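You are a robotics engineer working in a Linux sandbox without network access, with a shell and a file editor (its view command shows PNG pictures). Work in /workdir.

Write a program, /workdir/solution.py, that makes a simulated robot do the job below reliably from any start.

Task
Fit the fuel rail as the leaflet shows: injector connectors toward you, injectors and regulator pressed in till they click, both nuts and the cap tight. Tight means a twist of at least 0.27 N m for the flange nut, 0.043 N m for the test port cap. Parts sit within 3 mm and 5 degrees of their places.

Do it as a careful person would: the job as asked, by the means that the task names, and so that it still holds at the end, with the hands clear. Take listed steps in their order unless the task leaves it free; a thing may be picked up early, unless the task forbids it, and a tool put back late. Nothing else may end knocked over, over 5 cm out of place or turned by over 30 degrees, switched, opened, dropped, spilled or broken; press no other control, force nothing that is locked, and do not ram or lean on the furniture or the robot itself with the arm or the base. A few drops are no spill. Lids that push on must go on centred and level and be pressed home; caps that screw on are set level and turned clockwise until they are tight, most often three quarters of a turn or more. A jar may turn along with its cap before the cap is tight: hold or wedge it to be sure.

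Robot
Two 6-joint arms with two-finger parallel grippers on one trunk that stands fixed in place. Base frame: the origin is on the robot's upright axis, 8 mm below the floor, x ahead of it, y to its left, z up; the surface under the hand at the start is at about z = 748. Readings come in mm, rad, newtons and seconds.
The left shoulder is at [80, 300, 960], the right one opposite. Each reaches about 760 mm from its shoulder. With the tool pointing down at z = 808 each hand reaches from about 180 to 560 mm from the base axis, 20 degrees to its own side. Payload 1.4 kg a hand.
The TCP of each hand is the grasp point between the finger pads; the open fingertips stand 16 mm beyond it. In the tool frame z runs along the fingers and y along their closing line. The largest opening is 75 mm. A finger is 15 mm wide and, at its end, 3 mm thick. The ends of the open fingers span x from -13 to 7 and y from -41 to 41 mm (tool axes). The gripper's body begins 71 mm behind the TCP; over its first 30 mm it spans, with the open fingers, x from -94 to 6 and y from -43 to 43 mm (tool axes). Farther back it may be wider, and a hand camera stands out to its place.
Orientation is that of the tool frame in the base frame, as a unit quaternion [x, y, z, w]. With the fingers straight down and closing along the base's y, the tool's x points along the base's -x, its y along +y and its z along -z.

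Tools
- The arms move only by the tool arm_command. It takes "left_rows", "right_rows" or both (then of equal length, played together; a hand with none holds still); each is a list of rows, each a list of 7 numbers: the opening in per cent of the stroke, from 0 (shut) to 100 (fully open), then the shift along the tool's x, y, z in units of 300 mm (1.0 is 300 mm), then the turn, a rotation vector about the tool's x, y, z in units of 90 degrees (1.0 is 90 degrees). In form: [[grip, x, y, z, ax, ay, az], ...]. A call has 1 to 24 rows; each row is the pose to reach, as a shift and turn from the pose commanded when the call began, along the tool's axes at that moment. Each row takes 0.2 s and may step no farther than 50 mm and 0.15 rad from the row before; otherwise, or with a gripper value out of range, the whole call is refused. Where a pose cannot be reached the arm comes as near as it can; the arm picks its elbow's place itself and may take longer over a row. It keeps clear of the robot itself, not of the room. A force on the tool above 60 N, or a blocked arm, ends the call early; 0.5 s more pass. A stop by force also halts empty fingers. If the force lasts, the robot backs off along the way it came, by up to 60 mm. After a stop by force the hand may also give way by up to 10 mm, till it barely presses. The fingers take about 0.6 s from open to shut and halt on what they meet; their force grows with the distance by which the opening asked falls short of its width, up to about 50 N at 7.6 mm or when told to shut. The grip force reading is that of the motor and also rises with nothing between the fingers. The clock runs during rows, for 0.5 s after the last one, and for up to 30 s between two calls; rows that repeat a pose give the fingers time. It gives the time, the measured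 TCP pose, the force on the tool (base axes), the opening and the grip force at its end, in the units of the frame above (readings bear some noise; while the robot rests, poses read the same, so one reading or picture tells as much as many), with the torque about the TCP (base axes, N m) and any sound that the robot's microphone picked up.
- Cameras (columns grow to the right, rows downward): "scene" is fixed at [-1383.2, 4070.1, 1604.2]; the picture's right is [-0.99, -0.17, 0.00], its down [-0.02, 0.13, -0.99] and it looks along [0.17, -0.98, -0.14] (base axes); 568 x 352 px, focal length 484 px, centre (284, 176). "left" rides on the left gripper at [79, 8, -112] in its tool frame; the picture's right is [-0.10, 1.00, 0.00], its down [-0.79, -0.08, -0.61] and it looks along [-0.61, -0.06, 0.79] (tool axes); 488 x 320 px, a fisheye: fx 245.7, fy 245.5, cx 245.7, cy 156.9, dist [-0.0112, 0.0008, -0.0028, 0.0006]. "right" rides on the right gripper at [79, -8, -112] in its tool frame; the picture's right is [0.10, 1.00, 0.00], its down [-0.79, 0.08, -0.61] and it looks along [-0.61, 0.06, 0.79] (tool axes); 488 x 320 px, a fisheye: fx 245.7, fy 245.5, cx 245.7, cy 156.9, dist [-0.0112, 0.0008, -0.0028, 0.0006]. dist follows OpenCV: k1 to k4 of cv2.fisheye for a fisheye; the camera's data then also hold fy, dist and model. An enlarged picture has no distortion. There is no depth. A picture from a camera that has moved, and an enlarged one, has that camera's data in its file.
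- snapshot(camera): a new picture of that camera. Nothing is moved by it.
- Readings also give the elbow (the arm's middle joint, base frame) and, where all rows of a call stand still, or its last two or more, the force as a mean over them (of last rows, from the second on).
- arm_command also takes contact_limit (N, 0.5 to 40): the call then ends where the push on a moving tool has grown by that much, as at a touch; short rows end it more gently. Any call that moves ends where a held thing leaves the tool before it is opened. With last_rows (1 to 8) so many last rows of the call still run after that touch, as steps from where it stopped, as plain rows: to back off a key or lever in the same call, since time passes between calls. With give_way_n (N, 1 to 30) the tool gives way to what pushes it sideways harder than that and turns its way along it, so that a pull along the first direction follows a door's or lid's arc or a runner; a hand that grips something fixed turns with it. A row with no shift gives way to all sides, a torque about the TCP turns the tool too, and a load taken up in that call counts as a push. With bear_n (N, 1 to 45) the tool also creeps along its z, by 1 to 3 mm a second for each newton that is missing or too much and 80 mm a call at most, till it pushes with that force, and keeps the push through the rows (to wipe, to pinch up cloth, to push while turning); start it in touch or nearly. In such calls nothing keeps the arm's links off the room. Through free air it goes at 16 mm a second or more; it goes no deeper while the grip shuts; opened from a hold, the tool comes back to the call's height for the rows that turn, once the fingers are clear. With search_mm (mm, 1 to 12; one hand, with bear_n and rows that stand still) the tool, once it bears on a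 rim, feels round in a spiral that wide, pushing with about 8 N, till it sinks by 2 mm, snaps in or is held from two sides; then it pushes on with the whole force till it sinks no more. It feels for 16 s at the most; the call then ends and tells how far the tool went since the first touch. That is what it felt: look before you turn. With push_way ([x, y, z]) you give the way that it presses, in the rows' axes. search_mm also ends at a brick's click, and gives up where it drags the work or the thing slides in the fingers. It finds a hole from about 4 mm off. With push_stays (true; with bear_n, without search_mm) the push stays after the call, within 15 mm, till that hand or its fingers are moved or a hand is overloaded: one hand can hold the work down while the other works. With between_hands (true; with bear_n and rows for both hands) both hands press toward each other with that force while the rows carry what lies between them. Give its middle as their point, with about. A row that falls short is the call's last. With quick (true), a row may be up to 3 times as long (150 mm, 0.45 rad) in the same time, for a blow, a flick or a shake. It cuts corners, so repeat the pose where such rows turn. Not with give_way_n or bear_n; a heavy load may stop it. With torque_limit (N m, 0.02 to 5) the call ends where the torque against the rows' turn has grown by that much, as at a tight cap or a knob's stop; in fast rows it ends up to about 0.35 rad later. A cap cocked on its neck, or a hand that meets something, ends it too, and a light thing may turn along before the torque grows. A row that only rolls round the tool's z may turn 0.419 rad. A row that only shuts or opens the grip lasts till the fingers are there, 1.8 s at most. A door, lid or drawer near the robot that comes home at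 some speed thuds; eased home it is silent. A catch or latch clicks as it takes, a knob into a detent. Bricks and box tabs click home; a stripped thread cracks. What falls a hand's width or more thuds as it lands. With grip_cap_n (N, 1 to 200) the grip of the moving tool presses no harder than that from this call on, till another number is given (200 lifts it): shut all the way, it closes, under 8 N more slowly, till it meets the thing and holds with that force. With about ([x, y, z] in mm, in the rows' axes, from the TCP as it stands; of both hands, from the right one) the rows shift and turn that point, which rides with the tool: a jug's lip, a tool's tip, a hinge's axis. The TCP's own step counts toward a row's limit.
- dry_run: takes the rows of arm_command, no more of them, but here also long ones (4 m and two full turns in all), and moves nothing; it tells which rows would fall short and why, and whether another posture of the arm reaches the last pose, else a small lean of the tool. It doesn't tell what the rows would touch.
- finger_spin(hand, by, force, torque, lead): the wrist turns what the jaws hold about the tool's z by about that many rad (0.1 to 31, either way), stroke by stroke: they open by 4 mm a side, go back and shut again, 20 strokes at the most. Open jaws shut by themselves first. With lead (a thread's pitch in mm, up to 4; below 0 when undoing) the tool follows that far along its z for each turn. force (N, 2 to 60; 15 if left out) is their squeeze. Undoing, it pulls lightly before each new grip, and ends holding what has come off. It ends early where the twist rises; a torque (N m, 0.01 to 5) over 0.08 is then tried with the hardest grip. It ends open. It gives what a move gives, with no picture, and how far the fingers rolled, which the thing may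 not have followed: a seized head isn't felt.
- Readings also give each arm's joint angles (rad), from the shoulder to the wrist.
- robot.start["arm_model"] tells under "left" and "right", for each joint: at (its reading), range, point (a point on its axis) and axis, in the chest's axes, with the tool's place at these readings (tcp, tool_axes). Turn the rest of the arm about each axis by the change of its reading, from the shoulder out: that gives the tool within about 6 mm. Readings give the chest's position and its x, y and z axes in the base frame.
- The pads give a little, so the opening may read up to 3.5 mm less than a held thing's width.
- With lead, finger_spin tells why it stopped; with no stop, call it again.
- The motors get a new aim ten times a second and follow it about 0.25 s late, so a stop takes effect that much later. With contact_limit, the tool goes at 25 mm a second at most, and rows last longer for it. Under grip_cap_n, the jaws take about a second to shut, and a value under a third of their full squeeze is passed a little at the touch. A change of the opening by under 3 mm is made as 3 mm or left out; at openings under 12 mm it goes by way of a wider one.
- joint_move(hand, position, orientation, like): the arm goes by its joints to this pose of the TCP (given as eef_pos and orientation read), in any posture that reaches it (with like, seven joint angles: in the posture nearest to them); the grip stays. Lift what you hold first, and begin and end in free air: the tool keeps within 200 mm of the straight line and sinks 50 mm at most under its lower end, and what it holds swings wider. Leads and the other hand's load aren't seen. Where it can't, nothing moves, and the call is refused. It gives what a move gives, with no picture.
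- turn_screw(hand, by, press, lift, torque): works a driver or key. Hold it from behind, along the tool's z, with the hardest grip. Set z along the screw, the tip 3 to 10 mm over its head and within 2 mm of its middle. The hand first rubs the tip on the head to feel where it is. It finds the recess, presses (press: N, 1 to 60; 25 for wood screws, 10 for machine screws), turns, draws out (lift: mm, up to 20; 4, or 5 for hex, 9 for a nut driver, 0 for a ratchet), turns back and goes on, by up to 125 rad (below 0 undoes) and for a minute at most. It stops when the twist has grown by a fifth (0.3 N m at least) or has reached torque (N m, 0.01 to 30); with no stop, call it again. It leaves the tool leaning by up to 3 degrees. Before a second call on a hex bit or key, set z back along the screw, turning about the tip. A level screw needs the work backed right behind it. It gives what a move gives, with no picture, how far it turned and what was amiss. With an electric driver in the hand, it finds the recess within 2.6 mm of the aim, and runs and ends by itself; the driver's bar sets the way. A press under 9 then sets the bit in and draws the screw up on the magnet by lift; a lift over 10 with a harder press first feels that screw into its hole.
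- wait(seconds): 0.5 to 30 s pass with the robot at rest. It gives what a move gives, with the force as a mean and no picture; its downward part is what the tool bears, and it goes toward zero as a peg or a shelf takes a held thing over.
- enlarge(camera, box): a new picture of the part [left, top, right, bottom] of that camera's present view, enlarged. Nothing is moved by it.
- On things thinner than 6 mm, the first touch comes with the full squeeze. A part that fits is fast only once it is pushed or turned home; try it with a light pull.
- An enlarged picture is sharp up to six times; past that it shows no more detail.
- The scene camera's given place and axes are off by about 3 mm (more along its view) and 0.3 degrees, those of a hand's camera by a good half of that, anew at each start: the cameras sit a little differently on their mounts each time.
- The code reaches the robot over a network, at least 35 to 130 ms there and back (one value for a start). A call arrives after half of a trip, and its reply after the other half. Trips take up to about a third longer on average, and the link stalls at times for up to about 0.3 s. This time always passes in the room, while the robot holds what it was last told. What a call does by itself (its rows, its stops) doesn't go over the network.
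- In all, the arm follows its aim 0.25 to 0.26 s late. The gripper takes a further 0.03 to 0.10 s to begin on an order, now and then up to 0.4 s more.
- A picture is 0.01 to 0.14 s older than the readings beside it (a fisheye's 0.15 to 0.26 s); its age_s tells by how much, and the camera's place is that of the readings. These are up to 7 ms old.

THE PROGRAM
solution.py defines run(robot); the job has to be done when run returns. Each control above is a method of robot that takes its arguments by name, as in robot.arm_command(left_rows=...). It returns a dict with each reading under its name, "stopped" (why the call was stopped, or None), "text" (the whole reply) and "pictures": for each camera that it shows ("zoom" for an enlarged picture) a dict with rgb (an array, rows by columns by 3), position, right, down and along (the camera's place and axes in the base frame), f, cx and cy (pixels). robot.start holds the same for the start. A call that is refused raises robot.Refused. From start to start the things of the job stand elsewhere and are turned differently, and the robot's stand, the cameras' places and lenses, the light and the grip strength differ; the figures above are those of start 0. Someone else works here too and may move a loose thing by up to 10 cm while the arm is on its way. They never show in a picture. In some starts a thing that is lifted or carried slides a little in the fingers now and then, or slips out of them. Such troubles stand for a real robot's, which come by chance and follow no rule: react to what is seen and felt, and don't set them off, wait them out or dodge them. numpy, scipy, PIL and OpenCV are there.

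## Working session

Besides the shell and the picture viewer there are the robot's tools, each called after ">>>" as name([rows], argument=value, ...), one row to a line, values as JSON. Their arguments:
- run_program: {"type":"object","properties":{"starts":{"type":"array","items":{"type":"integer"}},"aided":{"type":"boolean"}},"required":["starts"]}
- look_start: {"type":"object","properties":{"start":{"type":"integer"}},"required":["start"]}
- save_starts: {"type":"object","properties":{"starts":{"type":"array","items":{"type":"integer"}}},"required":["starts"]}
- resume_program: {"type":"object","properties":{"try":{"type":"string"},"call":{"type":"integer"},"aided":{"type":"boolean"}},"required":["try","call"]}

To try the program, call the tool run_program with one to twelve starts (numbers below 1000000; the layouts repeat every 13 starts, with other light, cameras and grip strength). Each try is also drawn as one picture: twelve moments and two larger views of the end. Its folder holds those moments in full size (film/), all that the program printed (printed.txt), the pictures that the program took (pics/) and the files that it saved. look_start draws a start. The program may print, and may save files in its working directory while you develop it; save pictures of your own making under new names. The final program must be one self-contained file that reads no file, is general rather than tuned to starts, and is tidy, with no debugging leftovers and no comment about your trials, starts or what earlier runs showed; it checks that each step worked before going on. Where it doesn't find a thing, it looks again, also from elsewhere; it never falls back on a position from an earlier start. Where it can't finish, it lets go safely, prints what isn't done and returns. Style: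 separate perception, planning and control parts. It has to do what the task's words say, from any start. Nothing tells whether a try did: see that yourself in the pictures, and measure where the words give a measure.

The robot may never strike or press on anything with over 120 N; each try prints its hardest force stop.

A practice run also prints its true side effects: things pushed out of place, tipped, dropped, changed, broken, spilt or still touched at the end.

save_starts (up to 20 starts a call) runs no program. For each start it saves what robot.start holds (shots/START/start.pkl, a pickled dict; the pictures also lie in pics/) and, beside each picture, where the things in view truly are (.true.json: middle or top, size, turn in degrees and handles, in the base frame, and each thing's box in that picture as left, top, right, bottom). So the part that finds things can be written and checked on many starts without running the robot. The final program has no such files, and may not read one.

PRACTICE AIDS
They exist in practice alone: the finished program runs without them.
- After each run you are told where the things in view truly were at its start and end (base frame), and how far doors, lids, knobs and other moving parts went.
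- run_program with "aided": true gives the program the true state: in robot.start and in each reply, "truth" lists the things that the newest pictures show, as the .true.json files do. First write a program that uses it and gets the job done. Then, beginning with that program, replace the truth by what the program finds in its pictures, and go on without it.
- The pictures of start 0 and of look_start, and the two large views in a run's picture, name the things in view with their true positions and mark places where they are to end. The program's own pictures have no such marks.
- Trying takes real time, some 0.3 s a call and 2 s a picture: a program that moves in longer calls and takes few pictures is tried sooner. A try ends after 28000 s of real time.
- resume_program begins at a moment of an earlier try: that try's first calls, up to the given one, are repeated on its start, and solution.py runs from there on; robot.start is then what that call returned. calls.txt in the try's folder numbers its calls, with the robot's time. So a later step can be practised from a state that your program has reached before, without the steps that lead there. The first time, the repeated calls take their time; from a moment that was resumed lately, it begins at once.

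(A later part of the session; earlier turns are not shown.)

```bash
cd /workdir && sed -n 140,180p src/b_shape.py; cat src/d_vision.py src/e_calibration.py
```

```text
    def middle(self):
        return (self.bounds[0].min(axis=0) + self.bounds[1].max(axis=0)) / 2

    @cached_property
    def size(self):
        return self.bounds[1].max(axis=0) - self.bounds[0].min(axis=0)

    @cached_property
    def balls(self):
        """Rows of centre and radius that stand for the bulk while it is carried."""
        rows = []
        for low, high in zip(*self.bounds):
            radius = max(np.min(high - low) / 2, 3.0)
            steps = [np.linspace(a + radius, b - radius, int(np.ceil((b - a) / (1.6 * radius))))
                     if b - a > 2.4 * radius else [(a + b) / 2] for a, b in zip(low, high)]
            rows += [(x, y, z, 1.1 * radius) for x in steps[0] for y in steps[1] for z in steps[2]]
        return np.array(rows)

    def distance(self, points, horizon):
        """Signed distance from points to the bulk; horizon stands for all that is farther."""
        nearest = np.full(len(points), float(horizon))
        rows = np.flatnonzero((np.abs(points - self.middle) < self.size / 2 + horizon).all(axis=1))
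        if not len(rows):
            return nearest
        points, gaps = points[rows], nearest[rows]
        near = ((self.bounds[0] < points.max(axis=0) + horizon)
                & (self.bounds[1] > points.min(axis=0) - horizon)).all(axis=1)
        for box in self.boxes[near[:len(self.boxes)]]:
            x, y, z = (np.abs((points - box[:3]) @ box[6:].reshape(3, 3)) - box[3:6]).T
            outside = np.sqrt(np.maximum(x, 0) ** 2 + np.maximum(y, 0) ** 2 + np.maximum(z, 0) ** 2)
            gaps = np.minimum(gaps, outside + np.minimum(np.maximum(np.maximum(x, y), z), 0))
        for rod in self.rods[near[len(self.boxes):]]:
            offset = points - rod[:3]
            along = offset @ rod[3:6]
            out = np.sqrt(np.maximum(np.einsum('ij,ij->i', offset, offset) - along ** 2, 0)) - rod[6]
            end = np.abs(along) - rod[7]
            outside = np.sqrt(np.maximum(out, 0) ** 2 + np.maximum(end, 0) ** 2)
            gaps = np.minimum(gaps, outside + np.minimum(np.maximum(out, end), 0))
        nearest[rows] = gaps
        return nearest



# =============================================================================
# Perception
# =============================================================================

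def edge_directions(image):
    """The sharp edges of an image, as the first two harmonics of their direction."""
    dx, dy = (cv2.Sobel(image, cv2.CV_32F, *order) / 8 for order in ((1, 0), (0, 1)))
    tensor = dot(dx, dx) - dot(dy, dy) + 2j * dot(dx, dy)
    slope = np.sqrt(np.abs(tensor)).astype(np.float32)
    crest = np.maximum(slope - cv2.GaussianBlur(slope, (0, 0), 2), 0)
    strength = crest ** 2 / (crest ** 2 + 0.012 ** 2)
    phase = tensor / (np.abs(tensor) + 1e-12)
    return np.dstack([part(phase ** k) * strength for k in (1, 2) for part in (np.real, np.imag)]).astype(np.float32)


def spread_edges(field, blur):
    field = cv2.GaussianBlur(field, (0, 0), blur) * (0.5 + blur)
    return field / np.maximum(1, length(field) / 1.4)[..., None]


def edge_pattern(run):
    """Weights for edge_directions that pick out edges which run this way."""
    phase = -np.exp(2j * heading(run))
    return np.stack([0.6 * phase.real, 0.6 * phase.imag, 0.4 * (phase ** 2).real, 0.4 * (phase ** 2).imag], axis=-1)


class Picture:
    """One picture with its lens, and the pose at which its camera is believed to be."""

    def __init__(self, data, camera, hand):
        self.rgb = data['rgb']
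        self.focal = np.array([data['f'], data.get('fy', data['f'])])
        self.centre = np.array([data['cx'], data['cy']]) - 0.5
        self.bend = np.array(data['dist']) if 'dist' in data else None
        self.size = np.array(self.rgb.shape[1::-1])
        self.camera = camera
        self.hand = hand
        self._smooth, self._fields = {}, {}

    @property
    def eye(self):
        return place_of(self.camera)

    def repose(self, camera):
        """Moves the picture, and the hand in it, to a better known pose."""
        if self.hand:
            self.hand = self.hand.at(camera @ inverse(self.camera) @ self.hand.frame)
        self.camera = camera

    def _bent(self, angle):
        return angle * np.polyval([*self.bend[::-1], 1], angle ** 2)

    def project(self, points):
        local = (np.asarray(points, float) - self.eye) @ axes_of(self.camera)
        if self.bend is None:
            return self.centre + self.focal * local[..., :2] / np.maximum(local[..., 2:], 1e-3)
        out = np.maximum(length(local[..., :2]), 1e-9)
        angle = np.minimum(np.arctan2(out, local[..., 2]), 1.6)
        return self.centre + self.focal * local[..., :2] * (self._bent(angle) / out)[..., None]

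    def rays(self, pixels):
        flat = (np.asarray(pixels, float) - self.centre) / self.focal
        if self.bend is not None:
            bent = np.maximum(length(flat), 1e-9)
            angle = bent
            for _ in range(3):
                angle = angle + bent - self._bent(angle)
            flat = flat * (np.tan(np.minimum(angle, 1.5)) / bent)[..., None]
        local = np.concatenate([flat, np.ones(flat.shape[:-1] + (1,))], axis=-1)
        return unit(local) @ axes_of(self.camera).T

    def inside(self, pixels, border=2):
        within = np.all((pixels >= border) & (pixels <= self.size - 1 - border), axis=-1)
        if self.bend is not None:
            within &= length((pixels - self.centre) / self.focal) < 1.02
        return within

    def smooth(self, blur):
        """The picture blurred, on a scale on which steps count alike in light and shade."""
        if blur not in self._smooth:
            self._smooth[blur] = np.log(cv2.GaussianBlur(self.rgb.astype(np.float32), (0, 0), blur) + 25)
        return self._smooth[blur]

    def edge_field(self, blur):
        if blur not in self._fields:
            self._fields[blur] = spread_edges(edge_directions(self.smooth(0.7)) * self.unhidden[..., None], blur)
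        return self._fields[blur]

    def tint(self, colour):
        """From 0 to 1, how clearly each pixel has the colour."""
        if colour not in self._fields:
            r, g, b = np.moveaxis(cv2.GaussianBlur(self.rgb.astype(np.float32), (0, 0), 0.7), -1, 0)
            excess = {'green': (g - np.maximum(r, 0.9 * b)) / (g + 15) - 0.14,
                      'red': (r - 1.5 * np.maximum(g, b)) / (r + 15) - 0.15,
                      'dark': 0.3 * (0.8 - np.maximum(r, g) / np.percentile(r, 70)),
                      'brass': (np.minimum(r, 1.25 * g) - 1.3 * b) / (r + 15),
                      'orange': (r - g - b) / (r + 15) - 0.06,
                      'blue': (b - np.maximum(g, 1.4 * r)) / (b + 15) - 0.14}[colour]
            self._fields[colour] = np.clip(excess / 0.14, 0, 1)
        return self._fields[colour]

    def depth(self, others=()):
        """How far the hand or the nearest of the others is, at every fourth pixel; 0 at the rim of the lens."""
        pixels = np.stack(np.meshgrid(*[np.arange(1.5, size, 4) for size in self.size]), axis=-1)
        rays = self.rays(pixels.reshape(-1, 2))
        depth = np.min([thing.first_hit(self.eye, rays) for thing in (self.hand, *others)], axis=0)
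        return (np.minimum(depth, 5000).reshape(pixels.shape[:2]) * self.inside(pixels, 0)).astype(np.float32)

    @cached_property
    def unhidden(self):
        """1 for pixels that show neither the hand nor the rim of the lens, else 0."""
        free = cv2.erode((self.depth() > 1000).astype(np.uint8), np.ones((2, 2)))
        return cv2.resize(free, tuple(self.size), interpolation=cv2.INTER_NEAREST)

    def sample(self, image, pixels):
        count = pixels.size // 2
        flat = np.zeros((count // 256 + 1, 256, 2), np.float32)
        flat.reshape(-1, 2)[:count] = pixels.reshape(-1, 2)
        values = cv2.remap(image, flat, None, cv2.INTER_LINEAR, borderMode=cv2.BORDER_REPLICATE)
        return values.reshape((-1,) + image.shape[2:])[:count].reshape(pixels.shape[:-1] + image.shape[2:])

    def shows(self, pixels):
        return self.inside(pixels) & (self.sample(self.unhidden, pixels) > 0)

    def sees(self, points, others=(), slack=0.8, hand=True):
        """Which points lie in the picture and are hidden neither by the hand nor by others."""
        seen = self.inside(self.project(points))
        for thing in filter(None, (hand and self.hand, *others)):
            rows = np.flatnonzero(seen)
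            offset = points[rows] - self.eye
            seen[rows] = thing.first_hit(self.eye, unit(offset)) > length(offset) - slack
        return seen


class EdgeTrace:
    """The visible edge samples of a thing in one picture, and the picture's edges across them."""

    CONTRAST = 0.035

    def __init__(self, picture, thing, others, pitch):
        """pitch: the wanted distance between samples, in pixels."""
        points, tangents, probes, valid = thing.shape.edge_points(thing.local(picture.eye))
        points, tangents = thing.point(points), tangents @ axes_of(thing.frame).T
        pixels = picture.project(points)
        along = (picture.project(points + 0.01 * tangents) - pixels) * 100
        run = np.cumsum(np.minimum(length(along) * thing.shape.edges[:, 9] * thing.scale / pitch, 1))
        rows = np.flatnonzero(valid & (np.diff(np.floor(run), prepend=0) > 0) & picture.inside(pixels))
        rows = rows[picture.sees(thing.point(probes[rows]), (thing, *others))]
        self.picture, self.rows = picture, rows
        self.points, self.pixels, self.along = points[rows], pixels[rows], unit(along[rows])
        self.normals = self.along[:, ::-1] * [1, -1]
        pull = np.stack([dot(picture.project(self.points + 0.01 * axis) - self.pixels, self.normals)
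                         for axis in (X, Y, Z)], axis=-1) * 100
        self.jacobian = np.hstack([pull, np.cross(self.points - thing.place, pull)])

    def strengths(self, reach, stride=1):
        """Edge strength from 0 to 1 at offsets -reach to reach (in strides) across each sample."""
        if not len(self.rows):
            return np.zeros((0, 2 * reach + 1))
        across = np.arange(-reach - 1, reach + 2)[:, None, None] * self.normals[:, None, None]
        aside = np.array([-1.5, 0, 1.5])[:, None] * self.along[:, None, None]
        grid = self.pixels[:, None, None] + stride * (across + aside)
        colours = self.picture.sample(self.picture.smooth(0.7 * stride), grid)
        middle = colours.mean(axis=2)
        slope = length(middle[:, 2:] - middle[:, :-2]) / 2
        skew = length(colours[:, 1:-1, 2] - colours[:, 1:-1, 0]) / 3
        slope = slope * slope ** 2 / (slope ** 2 + 2 * skew ** 2 + 1e-9)
        return slope / (slope + self.CONTRAST) * self.picture.inside(grid[:, 1:-1, 1])

    def shift_scores(self, shifts, stride):
        """The summed edge strength under the samples for each of some small shifts of the thing."""
        index = np.rint(shifts @ self.jacobian[:, :3].T / stride).astype(int)
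        reach = np.abs(index).max(initial=0)
        return self.strengths(reach, stride)[np.arange(len(self.rows)), index + reach].sum(axis=1)

    def peaks(self, reach, stride=1, keep=4):
        """Offsets in pixels and strengths of the strongest edges across each sample."""
        strength = self.strengths(reach + 1, stride)
        before, middle, after = strength[:, :-2], strength[:, 1:-1], strength[:, 2:]
        top = np.where((middle >= before) & (middle > after), middle, 0)
        fraction = 0.5 * (after - before) / np.maximum(2 * middle - before - after, 1e-9)
        best = np.argsort(-top, axis=1)[:, :keep]
        offsets = best - reach + np.clip(np.take_along_axis(fraction, best, 1), -0.5, 0.5)
        return offsets * stride, np.take_along_axis(top, best, 1)


class Fit:
    """The outcome of matching a thing's edges to pictures."""

    def __init__(self, thing, information, match, count):
        self.thing, self.information, self.match, self.count = thing, information, match, count


def fit_edges(thing, pictures, doubt, others=(), blurs=(4, 2, 1, 1), expected=None, slack=0.001):
    """Moves a thing until its edges lie on those of the pictures.

    doubt is the covariance of its pose about expected (by default where it starts);
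    blurs are the match tolerances in pixels, from coarse to fine;
    slack is by how much each picture's own place may be off.
    """
    expected = thing.frame if expected is None else expected
    stiffness = np.eye(6 + 3 * len(pictures)) / slack ** 2
    stiffness[:6, :6] = np.linalg.inv(doubt)
    shifts = np.zeros((len(pictures), 3))
    for blur in blurs:
        stride = max(1, int(round(blur / 2.5)))
        traces = [EdgeTrace(picture, thing.at(shifted(thing.frame, shift)), others, 3 + blur / 2)
                  for picture, shift in zip(pictures, shifts)]
        jacobian = np.vstack([np.hstack([trace.jacobian, np.kron(slot, trace.jacobian[:, :3])])
                              for trace, slot in zip(traces, np.eye(len(traces)))])
        if len(jacobian) < 8:
            return Fit(thing, np.zeros((6, 6)), 0.0, 0)
        found = [trace.peaks(int(np.ceil(3 * blur / stride)), stride) for trace in traces]
        offsets, strengths = (np.vstack(part) for part in zip(*found))
        strayed, step = np.r_[difference(thing.frame, expected), shifts.ravel()], np.zeros(len(stiffness))
        for sigma in blur * np.array([1.2, 1, 1, 0.8, 0.8, 0.7]):
            misses = offsets - (jacobian @ step)[:, None]
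            votes = strengths ** 2 * np.exp(-0.5 * (misses / sigma) ** 2)
            votes /= votes.sum(axis=1, keepdims=True) + 0.08
            weight = votes.sum(axis=1) / (2 * sigma) ** 2
            pull = (votes * offsets).sum(axis=1) / (2 * sigma) ** 2
            information = jacobian.T @ (jacobian * weight[:, None])
            step = np.linalg.solve(information + stiffness, jacobian.T @ pull - stiffness @ strayed)
        thing, shifts = thing.at(nudged(thing.frame, step[:6])), shifts + step[6:].reshape(-1, 3)
    return Fit(thing, information[:6, :6], float(votes.sum(axis=1).mean()), len(jacobian))


def slide_onto_edges(thing, picture, span, others=(), keep=1):
    """The thing shifted square to the line of sight, by up to span, to where its edges match best."""
    sight = unit(thing.place - picture.eye)
    plane = np.stack([square_to(sight), np.cross(sight, square_to(sight))])
    per_mm = picture.focal[0] / length(thing.place - picture.eye)
    stride = max(1, int(np.ceil(span * per_mm / 24)))
    trace = EdgeTrace(picture, thing, others, 3 + 2 * stride)
    if len(trace.rows) < 8:
        return [thing]
    steps = int(np.ceil(span * per_mm / stride))
    grid = np.stack(np.meshgrid(*[np.arange(-steps, steps + 1)] * 2), axis=-1) * stride / per_mm @ plane
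    score = trace.shift_scores(grid.reshape(-1, 3), stride).reshape(grid.shape[:2]).astype(np.float32)
    tops = np.argwhere(score >= cv2.dilate(score, np.ones((3, 3))))
    tops = tops[np.argsort(-score[tuple(tops.T)])[:keep]]
    return [thing.at(shifted(thing.frame, grid[row, column])) for row, column in tops]


def sweep(thing, pictures, places, blur, tile=110.0, samples=60):
    """How well the thing's edges match the pictures when it is shifted to each of many places.

    blur is the match tolerance in mm.  The score is near 0 for a chance match and at most 1.
    """
    total, weight = np.zeros(len(places)), np.zeros(len(places))
    cells, members = np.unique(np.floor(places[:, :2] / tile), axis=0, return_inverse=True)
    for cell in range(len(cells)):
        rows = np.flatnonzero(members.ravel() == cell)
        sample = thing.at(pose(places[rows].mean(axis=0), axes_of(thing.frame)))
        for picture in pictures:
            if not picture.inside(picture.project(sample.middle), -0.3 * picture.size.min()):
                continue
            points, tangents, probes, valid = thing.shape.edge_points(sample.local(picture.eye))
            chosen = np.flatnonzero(valid)[::max(1, len(points) // (3 * samples))]
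            sight = sample.point(probes[chosen]) - picture.eye
            chosen = chosen[sample.first_hit(picture.eye, unit(sight)) > length(sight) - 0.8]
            points, tangents = sample.point(points[chosen]), tangents[chosen] @ axes_of(sample.frame).T
            run = picture.project(points + 0.1 * tangents) - picture.project(points)
            shares = length(run) / length(run).sum()
            pattern = edge_pattern(run) * shares[:, None]
            per_mm = picture.focal[0] / length(sample.middle - picture.eye)
            field = picture.edge_field(float(np.clip(np.round(blur * per_mm), 1, 12)))
            pixels = picture.project(points + (places[rows] - sample.place)[:, None])
            shown = picture.shows(pixels)
            total[rows] += np.einsum('npk,pk,np->n', picture.sample(field, pixels), pattern, shown)
            weight[rows] += shown @ shares
    return total / (weight + 0.3)


def summits(places, scores, apart, count):
    """Indices of the best places that lie some way apart."""
    chosen, scores = [], scores.copy()
    while len(chosen) < count and scores.max(initial=0) > 0:
        chosen.append(int(scores.argmax()))
        scores[length(places - places[chosen[-1]]) < apart] = 0
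    return chosen


def level_grid(low, high, step, z):
    x, y = np.meshgrid(*[np.arange(a, b + 1e-6, step) for a, b in zip(low, high)])
    return np.column_stack([x.ravel(), y.ravel(), np.full(x.size, float(z))])
class ArmModel:
    """Where one arm's fingers and camera truly are for given joint readings.

    Its errors are six joint offsets, a shift of the base and a small step of the tool.
    The readings are about right in position at the posture in which the arm starts.
    What is left over at the place of work is a local shift, found from close pictures.
    """
    local = ORIGIN  #dev

    PRIOR = np.r_[[1.6 * DEG] * 6, [6.0] * 3, [2.0] * 3, [0.2 * DEG] * 3]
    JOINT_NOISE = np.array([0.05, 0.06, 0.06, 0.07, 0.09, 0.09]) * DEG

    def __init__(self, kinematics, start, mount):
        self.kinematics, self.start, self.mount, self.local = kinematics, start, mount, ORIGIN
        self.set_errors(np.zeros(len(self.PRIOR)))

    def set_errors(self, errors):
        self.errors, self.offsets = errors, errors[:6]
        read, true = (place_of(self.kinematics.forward(self.start + offsets)) for offsets in (0, self.offsets))
        self.shift = errors[6:9] + read - true
        self.flange = nudged(np.eye(4), errors[9:])

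    def tool(self, q):
        return shifted(self.kinematics.forward(q + self.offsets), self.shift + self.local) @ self.flange

    def camera(self, q):
        return self.tool(q) @ self.mount

    def solve(self, tool):
        """The joint readings at true tool poses, and their margin to the arm's limits."""
        q, margin = self.kinematics.solve(shifted(tool @ inverse(self.flange), -self.shift - self.local))
        q = q - self.offsets
        limits = self.kinematics.LIMITS
        room = np.minimum(q - limits[:, 0], limits[:, 1] - q).min(axis=-1)
        return q, np.minimum(margin, room)

    def doubt(self, q, point):
        """Covariance of the pose of a thing at point, seen from the hand, due to the joints' play."""
        jacobian = self.kinematics.jacobian(q + self.offsets)
        at_tool = jacobian @ np.diag(self.JOINT_NOISE ** 2) @ jacobian.T + spread(0.3, 0.03)
        return spread_at(at_tool, point - place_of(self.tool(q)))


def fit_mount(model, q, views):
    """Corrects where the camera sits on the hand, from (picture, opening) pairs of the fingers."""
    seen = model.tool(q)
    for picture, _ in views:
        picture.hand, picture.camera = None, model.camera(q)
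    for step, count, stride in ((0.55, 13, 3), (0.3, 10, 1), (0.2, 8, 1), (0.08, 5, 1)):
        ticks = step * np.arange(-count, count + 1)
        shifts = np.stack(np.meshgrid(ticks, ticks, ticks), axis=-1).reshape(-1, 3)
        traces = [EdgeTrace(picture, Thing('fingers', finger_edges(opening), seen), (), 6 * stride)
                  for picture, opening in views]
        scores = sum(trace.shift_scores(shifts, stride) for trace in traces) / sum(len(t.rows) for t in traces)
        seen = shifted(seen, shifts[scores.argmax()])
    dbg('mount', scores.max())  #dev
    if scores.max() > 0.55:
        model.mount = inverse(seen) @ model.camera(q)
    return scores.max() > 0.55


def find_manifold(picture):
    """Searches the whole table for the manifold; None if it isn't in the picture."""
    places, starts = level_grid((380, -350), (700, 220), 7, 740), []
    for scale in (0.88, 0.99):
        for yaw in np.arange(-24, 25, 4) * DEG:
            guess = make('manifold', pose(axes=rot(2, yaw)), scale)
            scores = sweep(guess, [picture], places, 6, tile=200, samples=120)
            starts += [(scores[i], guess.at(shifted(guess.frame, places[i])))
                       for i in summits(places, scores, 25, 2)]
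    starts.sort(key=lambda start: -start[0])
    fits = [fit_edges(start, [picture], spread(20, 4), blurs=(4, 3, 2, 1.5, 1, 0.7)) for _, start in starts[:8]]
    best = max(fits, key=lambda fit: fit.match * min(1, fit.count / 400))
    return best if best.match > 0.5 and best.count > 400 else None


class Calibration:
    """Finds both arms' errors, and the manifold's pose and size, from sightings of the manifold."""

    def __init__(self, models):
        self.models, self.sightings, self.manifold = models, [], None

    def count(self, side):
        return sum(sighting[0] == side for sighting in self.sightings)

    def sight(self, side, q, pictures):
        """Matches the manifold to the pictures of one stance, the widest first."""
        model, count = self.models[side], self.count(side)
        if count == 0:
            found = find_manifold(pictures[0])
            starts, doubt = ([found.thing] if found else []), spread(10, 2)
        else:
            looseness = max(1 / count ** 1.5, 0.1)
            doubt = spread_at(spread(15 * looseness, 2.5 * looseness), self.manifold.place - pictures[0].eye)
            starts = [self.manifold] + slide_onto_edges(self.manifold, pictures[0], 45 * looseness, keep=2)
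            rough = [fit_edges(start, pictures[:1], doubt, blurs=(3, 2, 1.5, 1, 0.7), expected=self.manifold.frame)
                     for start in starts]
            starts = [max(rough, key=lambda fit: fit.match).thing]
        for start in starts:
            fit = fit_edges(start, pictures, 4 * doubt, blurs=(2, 1.5, 1, 1))
            if fit.match > 0.42 and fit.count > 300:
                covariance = 4 * np.linalg.inv(fit.information) + model.doubt(q, fit.thing.place)
                axes = np.kron(np.eye(2), axes_of(pictures[0].camera))
                weight = np.linalg.cholesky(np.linalg.inv(axes.T @ covariance @ axes)).T
                seen = inverse(pictures[0].camera) @ fit.thing.frame
                self.sightings.append((side, q, pose(place_of(seen) / fit.thing.scale, axes_of(seen)), weight))
                self.manifold = self.manifold or fit.thing
                self._adjust()
                return True
        return False

    def _apply(self, unknowns):
        for index, model in enumerate(self.models.values()):
            model.set_errors(unknowns[5 + 15 * index:20 + 15 * index] * model.PRIOR)
        self.manifold = make('manifold', pose(unknowns[:3], rot(2, unknowns[3] * DEG)), unknowns[4] / 100)

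    def _misses(self, unknowns):
        self._apply(unknowns)
        misses = [unknowns[5:], [(unknowns[2] - 740) / 15, (unknowns[4] - 94) / 8]]
        for side, model in self.models.items():
            if self.count(side):
                _, q, seen, weight = map(np.array, zip(*[s for s in self.sightings if s[0] == side]))
                expected = inverse(model.camera(q)) @ self.manifold.frame
                miss = turned(weight, difference(pose(place_of(seen) * self.manifold.scale, axes_of(seen)), expected))
                misses.append((miss / (1 + dot(miss, miss)[:, None] / 40) ** 0.25).ravel())
        return np.concatenate(misses)

    def _adjust(self):
        manifold = self.manifold
        start = np.r_[manifold.place, heading(axis_of(manifold.frame, 0)) / DEG, 100 * manifold.scale,
                      np.concatenate([model.errors / model.PRIOR for model in self.models.values()])]
        self._apply(least_squares(self._misses, start, method='lm', max_nfev=600).x)
```

```bash
cd /workdir && cat src/g_planning.py src/h_grasping.py
```

```text
# =============================================================================
# Planning
# =============================================================================

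JOINT_REACH = np.array([450.0, 450.0, 350.0, 240.0, 170.0, 90.0])    # mm of travel that a rad stands for
JOINT_MARGIN = 0.06


class World:
    """What is known to be on the table."""

    def __init__(self):
        self.things, self.manifold = [], None

    @property
    def table(self):
        return self.manifold.place[2]

    @property
    def scale(self):
        return self.manifold.scale

    def of_kind(self, *kinds):
        return [thing for thing in self.things if thing.kind in kinds]

    def without(self, *left_out):
        return [self.manifold] + [thing for thing in self.things if not any(thing is other for other in left_out)]

    def solids(self, *left_out):
        return [thing for thing in self.without(*left_out) if thing.kind != 'unknown']

    def ground(self, points):
        """The points dropped onto the table, the manifold or a block."""
        eye = np.array([500.0, 0.0, 1e5])
        rays = unit(np.column_stack([points[:, :2], np.full(len(points), self.table)]) - eye)
        hits = [thing.first_hit(eye, rays) for thing in [self.manifold] + self.of_kind('seal block', 'parts block')]
        return np.column_stack([points[:, :2], np.maximum(eye[2] + np.min(hits, axis=0) * rays[:, 2], self.table)])

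    def rested(self, thing):
        """The thing raised or lowered a little, so that it rests on what is under it."""
        points = thing.point(thing.shape.edges[thing.shape.edges[:, 8] == 0, :3])
        heights = points[:, 2] - self.ground(points)[:, 2]
        lowest = heights[heights > -9].min(initial=10)
        return thing.at(shifted(thing.frame, -lowest * (lowest < 10) * Z))

    def clearance(self, balls, things, horizon=25.0):
        """The least gap between each set of balls (..., n, 4) and the table or the things."""
        flat = balls.reshape(-1, 4)
        gaps = flat[:, 2] - self.table
        reach = horizon + flat[:, 3].max(initial=0)
        for thing in things:
            offset = flat[:, :3] - thing.middle
            rows = np.flatnonzero(np.einsum('ij,ij->i', offset, offset) < (length(thing.size) / 2 + reach) ** 2)
            if len(rows):
                gaps[rows] = np.minimum(gaps[rows], thing.distance(flat[rows, :3], reach))
        return np.minimum((gaps - flat[:, 3]).reshape(balls.shape[:-1]).min(axis=-1), horizon)


def arm_balls(model, q, tool_balls):
    """The bulk of the forearm and wrist, and of balls that ride with the tool."""
    joints = model.kinematics.chain(q + model.offsets)[1] + model.shift
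    elbow, knuckle, centre = (joints[..., k, None, :] for k in (2, 3, 4))
    links = np.concatenate([elbow + np.linspace(0.4, 1, 4)[:, None] * (knuckle - elbow), centre], axis=-2)
    links = np.concatenate([links, np.full(links.shape[:-1] + (1,), 48.0)], axis=-1)
    return np.concatenate([links, placed(model.tool(q), tool_balls)], axis=-2)


def travel_length(a, b):
    return length((b - a) * JOINT_REACH)


class Router:
    """Finds free ways for one arm with the balls that ride with its tool."""

    def __init__(self, world, model, things, tool_balls):
        self.world, self.model, self.things, self.tool_balls = world, model, things, tool_balls

    def gaps(self, q):
        gaps = self.world.clearance(arm_balls(self.model, q, self.tool_balls), self.things)
        return np.where(place_of(self.model.tool(q))[..., 0] > 190, gaps, -1.0)

    @staticmethod
    def _free(a, b, ends):
        """The wanted gap shrinks toward the ends of the way to the gaps that these have."""
        q = np.linspace(a, b, int(travel_length(a, b) / 9) + 2)
        spans = np.array([travel_length(end, q) for end, _, _ in ends])
        wanted = np.minimum(np.min([gap - 1 + 0.12 * span for (_, gap, _), span in zip(ends, spans)], axis=0), 16)
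        for stride in (5, 1):
            for (_, _, router), span in zip(ends, spans):
                rows = np.flatnonzero(span <= 3 * spans.min(axis=0))[::stride]
                if len(rows) and (router.gaps(q[rows]) < wanted[rows]).any():
                    return False
        return True

    def route(self, start, goal, arriving):
        """Joint readings to pass from start to goal; None if no way is found.

        arriving is the router for the opening that the fingers take halfway.
        """
        ends = [(q, float(router.gaps(q)), router) for q, router in ((start, self), (goal, arriving))]
        if self._free(start, goal, ends):
            return [goal]
        exits = [self._exits(q, ends) for q in (start, goal)]
        ways = [[a, b] for a in exits[0] for b in exits[1]]
        ways += [[a, self._raised((a + b) / 2, lift), b] for a, b in ways[:12] for lift in (60, 130)]
        ways += [[a, self._hub((a + b) / 2), b] for a in exits[0] for b in exits[1]]
        ways = [way for way in ways if all(q is not None for q in way)]
        ways.sort(key=lambda way: sum(map(travel_length, [start] + way, way + [goal])))
        for way in ways[:250]:
            if all(self._free(a, b, ends) for a, b in zip(way, way[1:])):
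                return way + [goal]
        return None

    def _exits(self, q, ends):
        """The posture itself, and postures in freer air to which it has a straight way."""
        tool = self.model.tool(q)
        inward = unit((self.model.kinematics.base - place_of(tool)) * [1, 1, 0])
        ways = [Z, -axis_of(tool), unit(Z + inward), unit(Z - axis_of(tool)), inward]
        options, margin = self.model.solve(shifted(tool, np.array([d * way for d in (35, 80, 150) for way in ways])))
        return [q] + [option for option in options[margin > 0.03] if self._free(q, option, ends)]

    def _raised(self, q, lift):
        raised, margin = self.model.solve(shifted(self.model.tool(q), lift * Z))
        return raised if margin > 0.03 else None

    @staticmethod
    def _hub(q):
        """A drawn-in, high posture facing the same way."""
        return np.array([q[0], 0.1, -0.15, 1.05, q[4] / 2, q[5]])


def camera_poses(target, distances, aims):
    """Camera poses all round a target that put it at the given angles above the picture's middle."""
    grid = np.meshgrid(np.arange(0, 360, 22.5) * DEG, np.array([25, 38, 50, 62, 74, 86]) * DEG, distances,
                       np.arange(0, 360, 22.5) * DEG, aims, indexing='ij')
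    azimuth, elevation, distance, roll, aim = (values.ravel() for values in grid)
    axes = rot(2, azimuth) @ rot(1, np.pi / 2 + elevation) @ rot(2, roll)
    return pose(target - distance[:, None] * axes[..., 2], axes @ rot(0, -aim))


def plan_view(router, start, points, distances, earlier=(), steepness=0.0):
    """Joint readings from which the camera sees most of the points, unlike the earlier camera poses.

    Returns them with their merit, or None.
    """
    model, target = router.model, points.mean(axis=0)
    cameras = camera_poses(target, distances, (0.2, 0.36))
    q, margin = model.solve(cameras @ inverse(model.mount))
    rows = np.flatnonzero((margin > 2 * JOINT_MARGIN) & (np.abs(q[:, 0]) < 1.3))
    if not len(rows):
        return None
    cameras, q = cameras[rows], q[rows]
    eyes, members = np.unique(np.round(place_of(cameras)), axis=0, return_inverse=True)
    seen = np.ones((len(eyes), len(points)), bool)
    for eye, row in zip(eyes, seen):
        for thing in router.things:
            if length(np.cross(thing.middle - eye, unit(target - eye))) < length(thing.size) / 2 + 60:
                row &= thing.first_hit(eye, unit(points - eye)) > length(points - eye) - 1
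    local = (points - place_of(cameras)[:, None]) @ axes_of(cameras)
    sideways, upward = np.arctan2(local[..., 0], local[..., 2]), -np.arctan2(local[..., 1], local[..., 2])
    framed = (np.abs(sideways) < 0.85) & (upward < 0.6) & ((upward > 0.05) | (np.abs(sideways) < 0.2) & (upward > -0.2))
    shown = (seen[members.ravel()] & framed).mean(axis=1)
    sight = unit(target - place_of(cameras))
    merit = 2 * shown - travel_length(start, q) / 2500 - length(target - place_of(cameras)) / 900
    merit = merit - steepness * sight[:, 2]
    if len(earlier):
        earlier = np.array(earlier)
        parallax = angle_between(sight[:, None], target - place_of(earlier)).min(axis=1)
        twist = angle_between(axis_of(cameras, 0)[:, None], axis_of(earlier, 0)).min(axis=1)
        merit = merit + 1.5 * np.minimum(parallax, 0.7) + 0.3 * np.minimum(twist, 0.7)
    order = np.argsort(-merit)
    order = order[shown[order] > 0.25]
    for chunk in np.array_split(order, len(order) // 60 + 1):
        free = chunk[router.gaps(q[chunk]) > 18] if len(chunk) else chunk
        if len(free):
            return q[free[0]], merit[free[0]]
    return None
# Points of the pad, in the tool frame, that may be laid on a part's axis.
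FRONT_CORNER, PAD_TIP, BACK_CORNER = (3.3, 0, 12.5), (1, 0, 12.5), (-2.8, 0, 12.3)
PAD_MIDDLE, PAD_DEEP = (0, 0, 10), (-2, 0, 5)
BACK_OFF = 40.0
SIDE_GAPS = (9.0, 6.0, 3.5)
ROUND = ('seal', 'spacer', 'nut', 'cap', 'regulator')
LIFTS = {'seal': 25, 'injector': 35, 'spacer': 52, 'rail': 30, 'nut': 22, 'cap': 25, 'regulator': 28}


def pinches(kind):
    """Rows of place, axes (y along the closing line), width, pad points, greatest tilt and cost."""
    level, edge = np.eye(3), (FRONT_CORNER, PAD_TIP, BACK_CORNER)
    return {
        'seal': [(9.0 * Z, level, 23.8, None, 50, 0)],
        'nut': [(7.2 * Z, level, 14.0, None, 50, 0)],
        'cap': [(12 * Z, level, 14.4, None, 90, 0)],
        'spacer': [(18 * Z, level, 19.0, None, 90, 0)],
        'regulator': [(35.8 * Z, level, 34.2, None, 100, 0), (27.5 * Z, level, 39.6, (PAD_MIDDLE, PAD_DEEP), 150, 0.3),
                      (5.5 * Z, level, 12.8, edge, 180, 0.8)],
        'injector': [(z * Z, level, 22.4, (FRONT_CORNER, PAD_MIDDLE, BACK_CORNER), 165, cost)
                     for z, cost in ((25, 0.15), (31, 0.05), (40, 0), (51, 0.1))]
        + [(72 * Z, level, 15.6, (PAD_TIP,), 90, 1.2), (11 * Z, level, 12.8, edge, 180, 0.6),
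           ((-21, 0, 47.8), rot(0, np.pi / 2), 13.8, edge, 180, 0.5), ((-21, 0, 47.8), level, 17.0, edge, 180, 0.3)],
        'rail': [((0, y, 24.5), rot(2, np.pi / 2), 21.5, (PAD_DEEP,), 70, abs(y) / 60) for y in (-15, 0, 15)],
    }[kind]


def tilted_grip(place, axes, pad, tilt, turns):
    """Tool poses that lay a pad point on a place, tilted about the closing line and turned about z."""
    pad = (1 + 3.3 * np.clip(np.sin(tilt), -1, 0.7), 0, 12.5) if pad is None else pad
    return pose(place, axes @ rot(2, turns) @ rot(1, np.pi - tilt)) @ pose(-np.array(pad))


class Grips:
    """The ways to hold a part: poses of the tool in its frame, [way, turn about a round part's axis]."""

    def __init__(self, tools, widths, costs):
        self.tools, self.widths, self.costs = np.array(tools), np.array(widths), np.array(costs)

    @staticmethod
    def turns(kind):
        return np.arange(0, 360, 60 if kind == 'nut' else 15) * DEG

    @staticmethod
    @lru_cache(maxsize=None)
    def of(kind, scale):
        part, rows = make(kind, np.eye(4), scale), []
        for place, axes, width, pads, most, cost in pinches(kind):
            turns = Grips.turns(kind) if length(place[:2]) == 0 and kind != 'rail' else np.array([0, np.pi])
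            fingers = hand_balls(width * scale + np.array([3, 12, 21])).reshape(-1, 4)
            for tilt in np.arange(-most, most + 1, 15 if most > 100 else 10 if most > 50 else 5) * DEG:
                for pad in pads or [None]:
                    tools = tilted_grip(scale * np.array(place), axes, pad, tilt, turns)
                    balls = placed(tools, fingers)
                    gaps = (part.distance(balls[..., :3].reshape(-1, 3)).reshape(len(tools), -1) - fingers[:, 3]).min(axis=1)
                    fault = cost + 0.15 * (pad in (FRONT_CORNER, BACK_CORNER))
                    ways = [tools][:int(gaps.min() > 1.3)] if kind in ROUND else tools[gaps > 1.3, None]
                    rows += [(way, width * scale, fault) for way in ways]
        return Grips(*zip(*rows))

    def with_held(self, kind, tool, width, firm):
        """These ways and, as the last one, that in which the part is being held."""
        way = pose(axes=rot(2, Grips.turns(kind)[:self.tools.shape[1]])) @ tool
        return Grips([*self.tools, way], [*self.widths, width], [*self.costs, 0 if firm else 1])


def padded_hand(opening):
    """The bulk of the hand, with more to spare the farther from the fingertips."""
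    balls = hand_balls(opening)
    balls[..., 3] += 0.045 * (16 - balls[..., 2])
    return balls


def reach_cost(margin):
    return np.where(margin < JOINT_MARGIN, np.inf, 4 * np.maximum(0.2 - margin, 0))


def opened(tools, gap):
    """The poses for fingers that stand off by gap: drawn back so that the lower one keeps its height."""
    back = gap * np.minimum(np.abs(tools[..., 2, 1]) / np.maximum(-tools[..., 2, 2], 0.1), 1.2)
    return tools @ pose(-np.multiply.outer(back, Z))


def rate_stances(world, model, tools, widths, things, lift):
    """The cost of each tool pose, with its way in along the fingers and its way up, and its best opening."""
    def room_at(stops, rows, opening):
        room = np.full(len(rows), 6.0)
        for stop in stops:
            free = room > 0
            balls = arm_balls(model, model.solve(stop[rows[free]])[0], padded_hand(opening[free]))
            room[free] = np.minimum(room[free], world.clearance(balls, things, 6))
        return room

    backed, lifted = tools @ pose(-BACK_OFF * Z), shifted(tools, lift * Z)
    base = reach_cost(model.solve(np.stack([tools, backed, lifted]))[1].min(axis=0))
    rows = np.flatnonzero(np.isfinite(base) & (place_of(backed)[:, 0] > 200))
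    shut = room_at([tools, shifted(tools, lift / 2 * Z), lifted], rows, widths[rows])
    rows, shut = rows[shut > 0.3], shut[shut > 0.3]
    costs, openings = np.full(len(tools), np.inf), np.zeros(len(tools))
    for gap, squeeze in zip(SIDE_GAPS, (0, 0.15, 0.5)):
        stops = [opened(tools, gap), tools @ pose(-BACK_OFF / 2 * Z), backed]
        room = np.minimum(shut, room_at(stops, rows, widths[rows] + 2 * gap))
        cost = base[rows] + squeeze + np.where(room > 0.3, 0.3 * np.maximum(3 - room, 0), np.inf)
        better = cost < costs[rows]
        costs[rows[better]], openings[rows[better]] = cost[better], widths[rows[better]] + 2 * gap
        again = room < np.minimum(shut, 3)
        rows, shut = rows[again], shut[again]
    return costs, openings


def press_stance(world, model, start, spot, opening, things):
    """The cost, the tool pose and the point of the tool for pressing down on a spot with the fingertips."""
    tilts = np.arange(-30, 61, 10) * DEG
    tips = np.repeat([(1 + 5 * np.sign(tilt), 0, 16) for tilt in tilts], 24, axis=0)
    tools = np.concatenate([tilted_grip(spot, np.eye(3), tip, tilt, np.arange(24) * np.pi / 12)
                            for tilt, tip in zip(tilts, tips[::24])])
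    q, margins = model.solve(np.stack([tools, shifted(tools, 10 * Z), tools @ pose(-BACK_OFF * Z)]))
    room = world.clearance(arm_balls(model, q, padded_hand(opening)), things, 8).min(axis=0)
    costs = (reach_cost(margins.min(axis=0)) + np.where(room > 1, 0.1 * (8 - room), np.inf)
             + 0.5 * model.kinematics.sag(q[0]) + travel_length(start, q[0]) / 2000)
    return costs.min(), tools[costs.argmin()], tips[costs.argmin()]


def lying_injector(side):
    """The pose of an injector that lies on one side with its middle over the origin."""
    return pose((-40, 0, 11.2), rot(1, np.pi / 2) @ rot(2, side * 95.5 * DEG))


def flat_spots(world, part, radius):
    """Free, level places between and on the things; all that lies between them is table."""
    others = world.without(part)
    feet = np.vstack([thing.point(rectangle(*(0.8 * thing.shape.size * side for side in (-0.5, 0.5)), 0)
                                  + thing.shape.middle)[:, :2] for thing in others])
    sides = ConvexHull(feet).equations
    spots = level_grid((260, -600), (620, 600), 12, 0)
    spots = world.ground(spots[(spots[:, :2] @ sides[:, :2].T + sides[:, 2]).max(axis=1) < 0])
    rims = world.ground((spots[:, None] + ring_points(radius, [0], 8)).reshape(-1, 3)).reshape(len(spots), 8, 3)
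    spots = spots[(np.abs(rims[..., 2] - spots[:, 2:]).max(axis=1) < 1.5) & (world.manifold.distance(spots) > 3)]
    room = np.min([thing.distance(spots + 30 * Z, 100) for thing in others if 'block' not in thing.kind], axis=0)
    for block in world.of_kind('seal block', 'parts block'):
        bumps = [thing.place for thing in load_of(block)]
        holes = block.point(INJECTOR_HOLES if block.kind == 'seal block' else [REGULATOR_HOLE])
        room = np.minimum(room, length(spots[:, None] - np.vstack([bumps, holes] if radius < 30 else bumps)).min(axis=1) + 8)
    spots, room = spots[room > radius + 18], room[room > radius + 18]
    return spots[summits(spots, np.minimum(room, radius + 50) / 150 + 3 - length(spots[:, :2] - (360, 0)) / 300, 85, 12)]


def stations(world, part):
    """Poses at which a part may be put down to be taken up anew, each with its cost."""
    scale, yaws, found = world.scale, pose(axes=rot(2, np.arange(12) * np.pi / 6)), []

    def empty(place):
        return all(length((thing.place - place)[:2]) > 25 for thing in world.of_kind(part.kind) if thing is not part)

    if part.kind == 'injector':
        for spot in flat_spots(world, part, 34):
            for rest in map(lying_injector, (-1, 1)):
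                found += [(pose(spot) @ yaw @ pose(scale * place_of(rest), axes_of(rest)), 0.1) for yaw in yaws]
        holes = [block.point(hole) for block in world.of_kind('seal block') for hole in INJECTOR_HOLES]
        found += [(pose(hole - NOZZLE * scale * Z) @ yaw, 0.3) for hole in filter(empty, holes) for yaw in yaws]
    elif part.kind == 'regulator':
        found = [(pose(block.point(REGULATOR_HOLE - SPIGOT * Z)), 0.3) for block in world.of_kind('parts block')]
        found += [(pose(spot) @ yaw @ pose(scale * np.array([-27.5, 0, 19.8]), rot(1, np.pi / 2)), 1.0)
                  for spot in flat_spots(world, part, 34) for yaw in yaws]
    elif part.kind == 'rail':
        found = [(part.frame @ yaws[6], 0.5)]
    else:
        found = [(pose(spot) @ yaw, 0.1) for spot in flat_spots(world, part, 15) for yaw in yaws[:1 + (part.kind == 'nut')]]
    return found


class Hop:
    """One arm takes a part up in one grip and sets it down at a goal."""

    def __init__(self, side, width, firm, take, put, goal, final):
        self.side, self.width, self.firm, self.goal, self.final = side, width, firm, goal, final
        (self.take_grip, self.take_opening), (self.put_grip, self.put_opening) = take, put


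class Relay:
    """Finds the cheapest chain of hops that brings a part to one of its seats.

    Costs are first guessed from reach alone, and worked out only for the places of the best chain.
    """

    def __init__(self, world, models, part, seats, held=None):
        """held: the side, the tool's pose in the part's frame, the width and firmness, if the part is in a hand."""
        self.world, self.models, self.part, self.held = world, models, part, held
        self.grips = Grips.of(part.kind, round(part.scale, 3))
        if held:
            self.grips = self.grips.with_held(part.kind, *held[1:])
        self.frames, self.fees, self.seats, self.rated = [], [], len(seats), {}
        self.costs = {side: np.zeros((0, len(self.grips.costs))) for side in models}
        self._add([(frame, 0.0) for frame in (part.frame, *seats)])
        for side in models if held else ():
            self.costs[side][0], self.rated[side, 0] = np.inf, np.zeros((2, len(self.grips.costs)), int)
            self.costs[side][0, -1] = 0 if side == held[0] else np.inf

    def _guess(self, side, frame):
        tools = frame @ self.grips.tools
        costs = np.full(tools.shape[:2], np.inf)
        fair = (axis_of(tools)[..., 2] < 0.1) & (length(place_of(tools) - self.models[side].kinematics.base) < 790)
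        fair[fair] = (placed(tools[fair], BODY_BALLS) @ [0, 0, 1, -1]).min(axis=-1) > self.world.table + 5
        tilt = angle_between(axis_of(tools[fair]), -Z)
        costs[fair] = (reach_cost(self.models[side].solve(tools[fair])[1]) + 0.3 * tilt ** 2
                       + 0.6 * np.abs(axis_of(tools[fair], 1)[:, 2]))
        return costs

    def _add(self, places):
        self.frames += [frame for frame, _ in places]
        self.fees += [fee for _, fee in places]
        for side, costs in self.costs.items():
            self.costs[side] = np.vstack([costs] + [self._guess(side, frame).min(axis=1) for frame, _ in places])

    def _rate(self, side, place):
        frame, model = self.frames[place], self.models[side]
        costs = self._guess(side, frame)
        openings = np.zeros(costs.shape)
        ways, turns = np.nonzero(np.isfinite(costs))
        tools = frame @ self.grips.tools[ways, turns]
        lift = LIFTS[self.part.kind] if 0 < place <= self.seats else 25
        exact, openings[ways, turns] = rate_stances(self.world, model, tools, self.grips.widths[ways],
                                                    self.world.without(self.part), lift)
        q, margins = model.solve(tools)
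        pressed = 0 < place <= self.seats and self.part.kind in ('injector', 'regulator')
        costs[ways, turns] += exact - reach_cost(margins) + 0.2 * pressed * model.kinematics.sag(q)
        best = costs.argmin(axis=1)
        self.costs[side][place] = costs.min(axis=1)
        self.rated[side, place] = best, openings[np.arange(len(best)), best]

    def _chain(self):
        """The cheapest chain by the present costs, as rows of side, way, place and next place."""
        fees = np.array(self.fees)
        to_go = np.full(len(fees), np.inf)
        to_go[1:1 + self.seats] = 0
        steps = {}
        for _ in range(5):
            for side, costs in self.costs.items():
                onward = costs + (to_go + fees)[:, None]
                onward[0] = np.inf
                goals = onward.argmin(axis=0)
                total = 1 + costs + onward.min(axis=0) + self.grips.costs
                ways, least = total.argmin(axis=1), total.min(axis=1)
                for place in np.flatnonzero(least < to_go):
                    to_go[place], steps[place] = least[place], (side, ways[place], place, goals[ways[place]])
        chain = [steps[0]] if 0 in steps else []
        while chain and chain[-1][3] in steps:
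            chain.append(steps[chain[-1][3]])
        return to_go[0], chain

    def _search(self):
        while True:
            cost, chain = self._chain()
            unrated = [(side, place) for side, _, *places in chain for place in places if (side, place) not in self.rated]
            if not unrated:
                return cost, chain
            self._rate(*min(unrated, key=lambda pair: pair[1]))

    def _stance(self, side, way, place):
        turns, openings = self.rated[side, place]
        return self.grips.tools[way, turns[way]], openings[way]

    def plan(self, good_enough=2.6):
        """The cost and the hops; none if there is no chain."""
        cost, chain = self._search()
        if cost > good_enough:
            self._add(stations(self.world, self.part))
            cost, chain = self._search()
        return cost, [Hop(side, self.grips.widths[way], self.grips.costs[way] < 1, self._stance(side, way, place),
                          self._stance(side, way, goal), self.frames[goal], goal <= self.seats)
                      for side, way, place, goal in chain]
```

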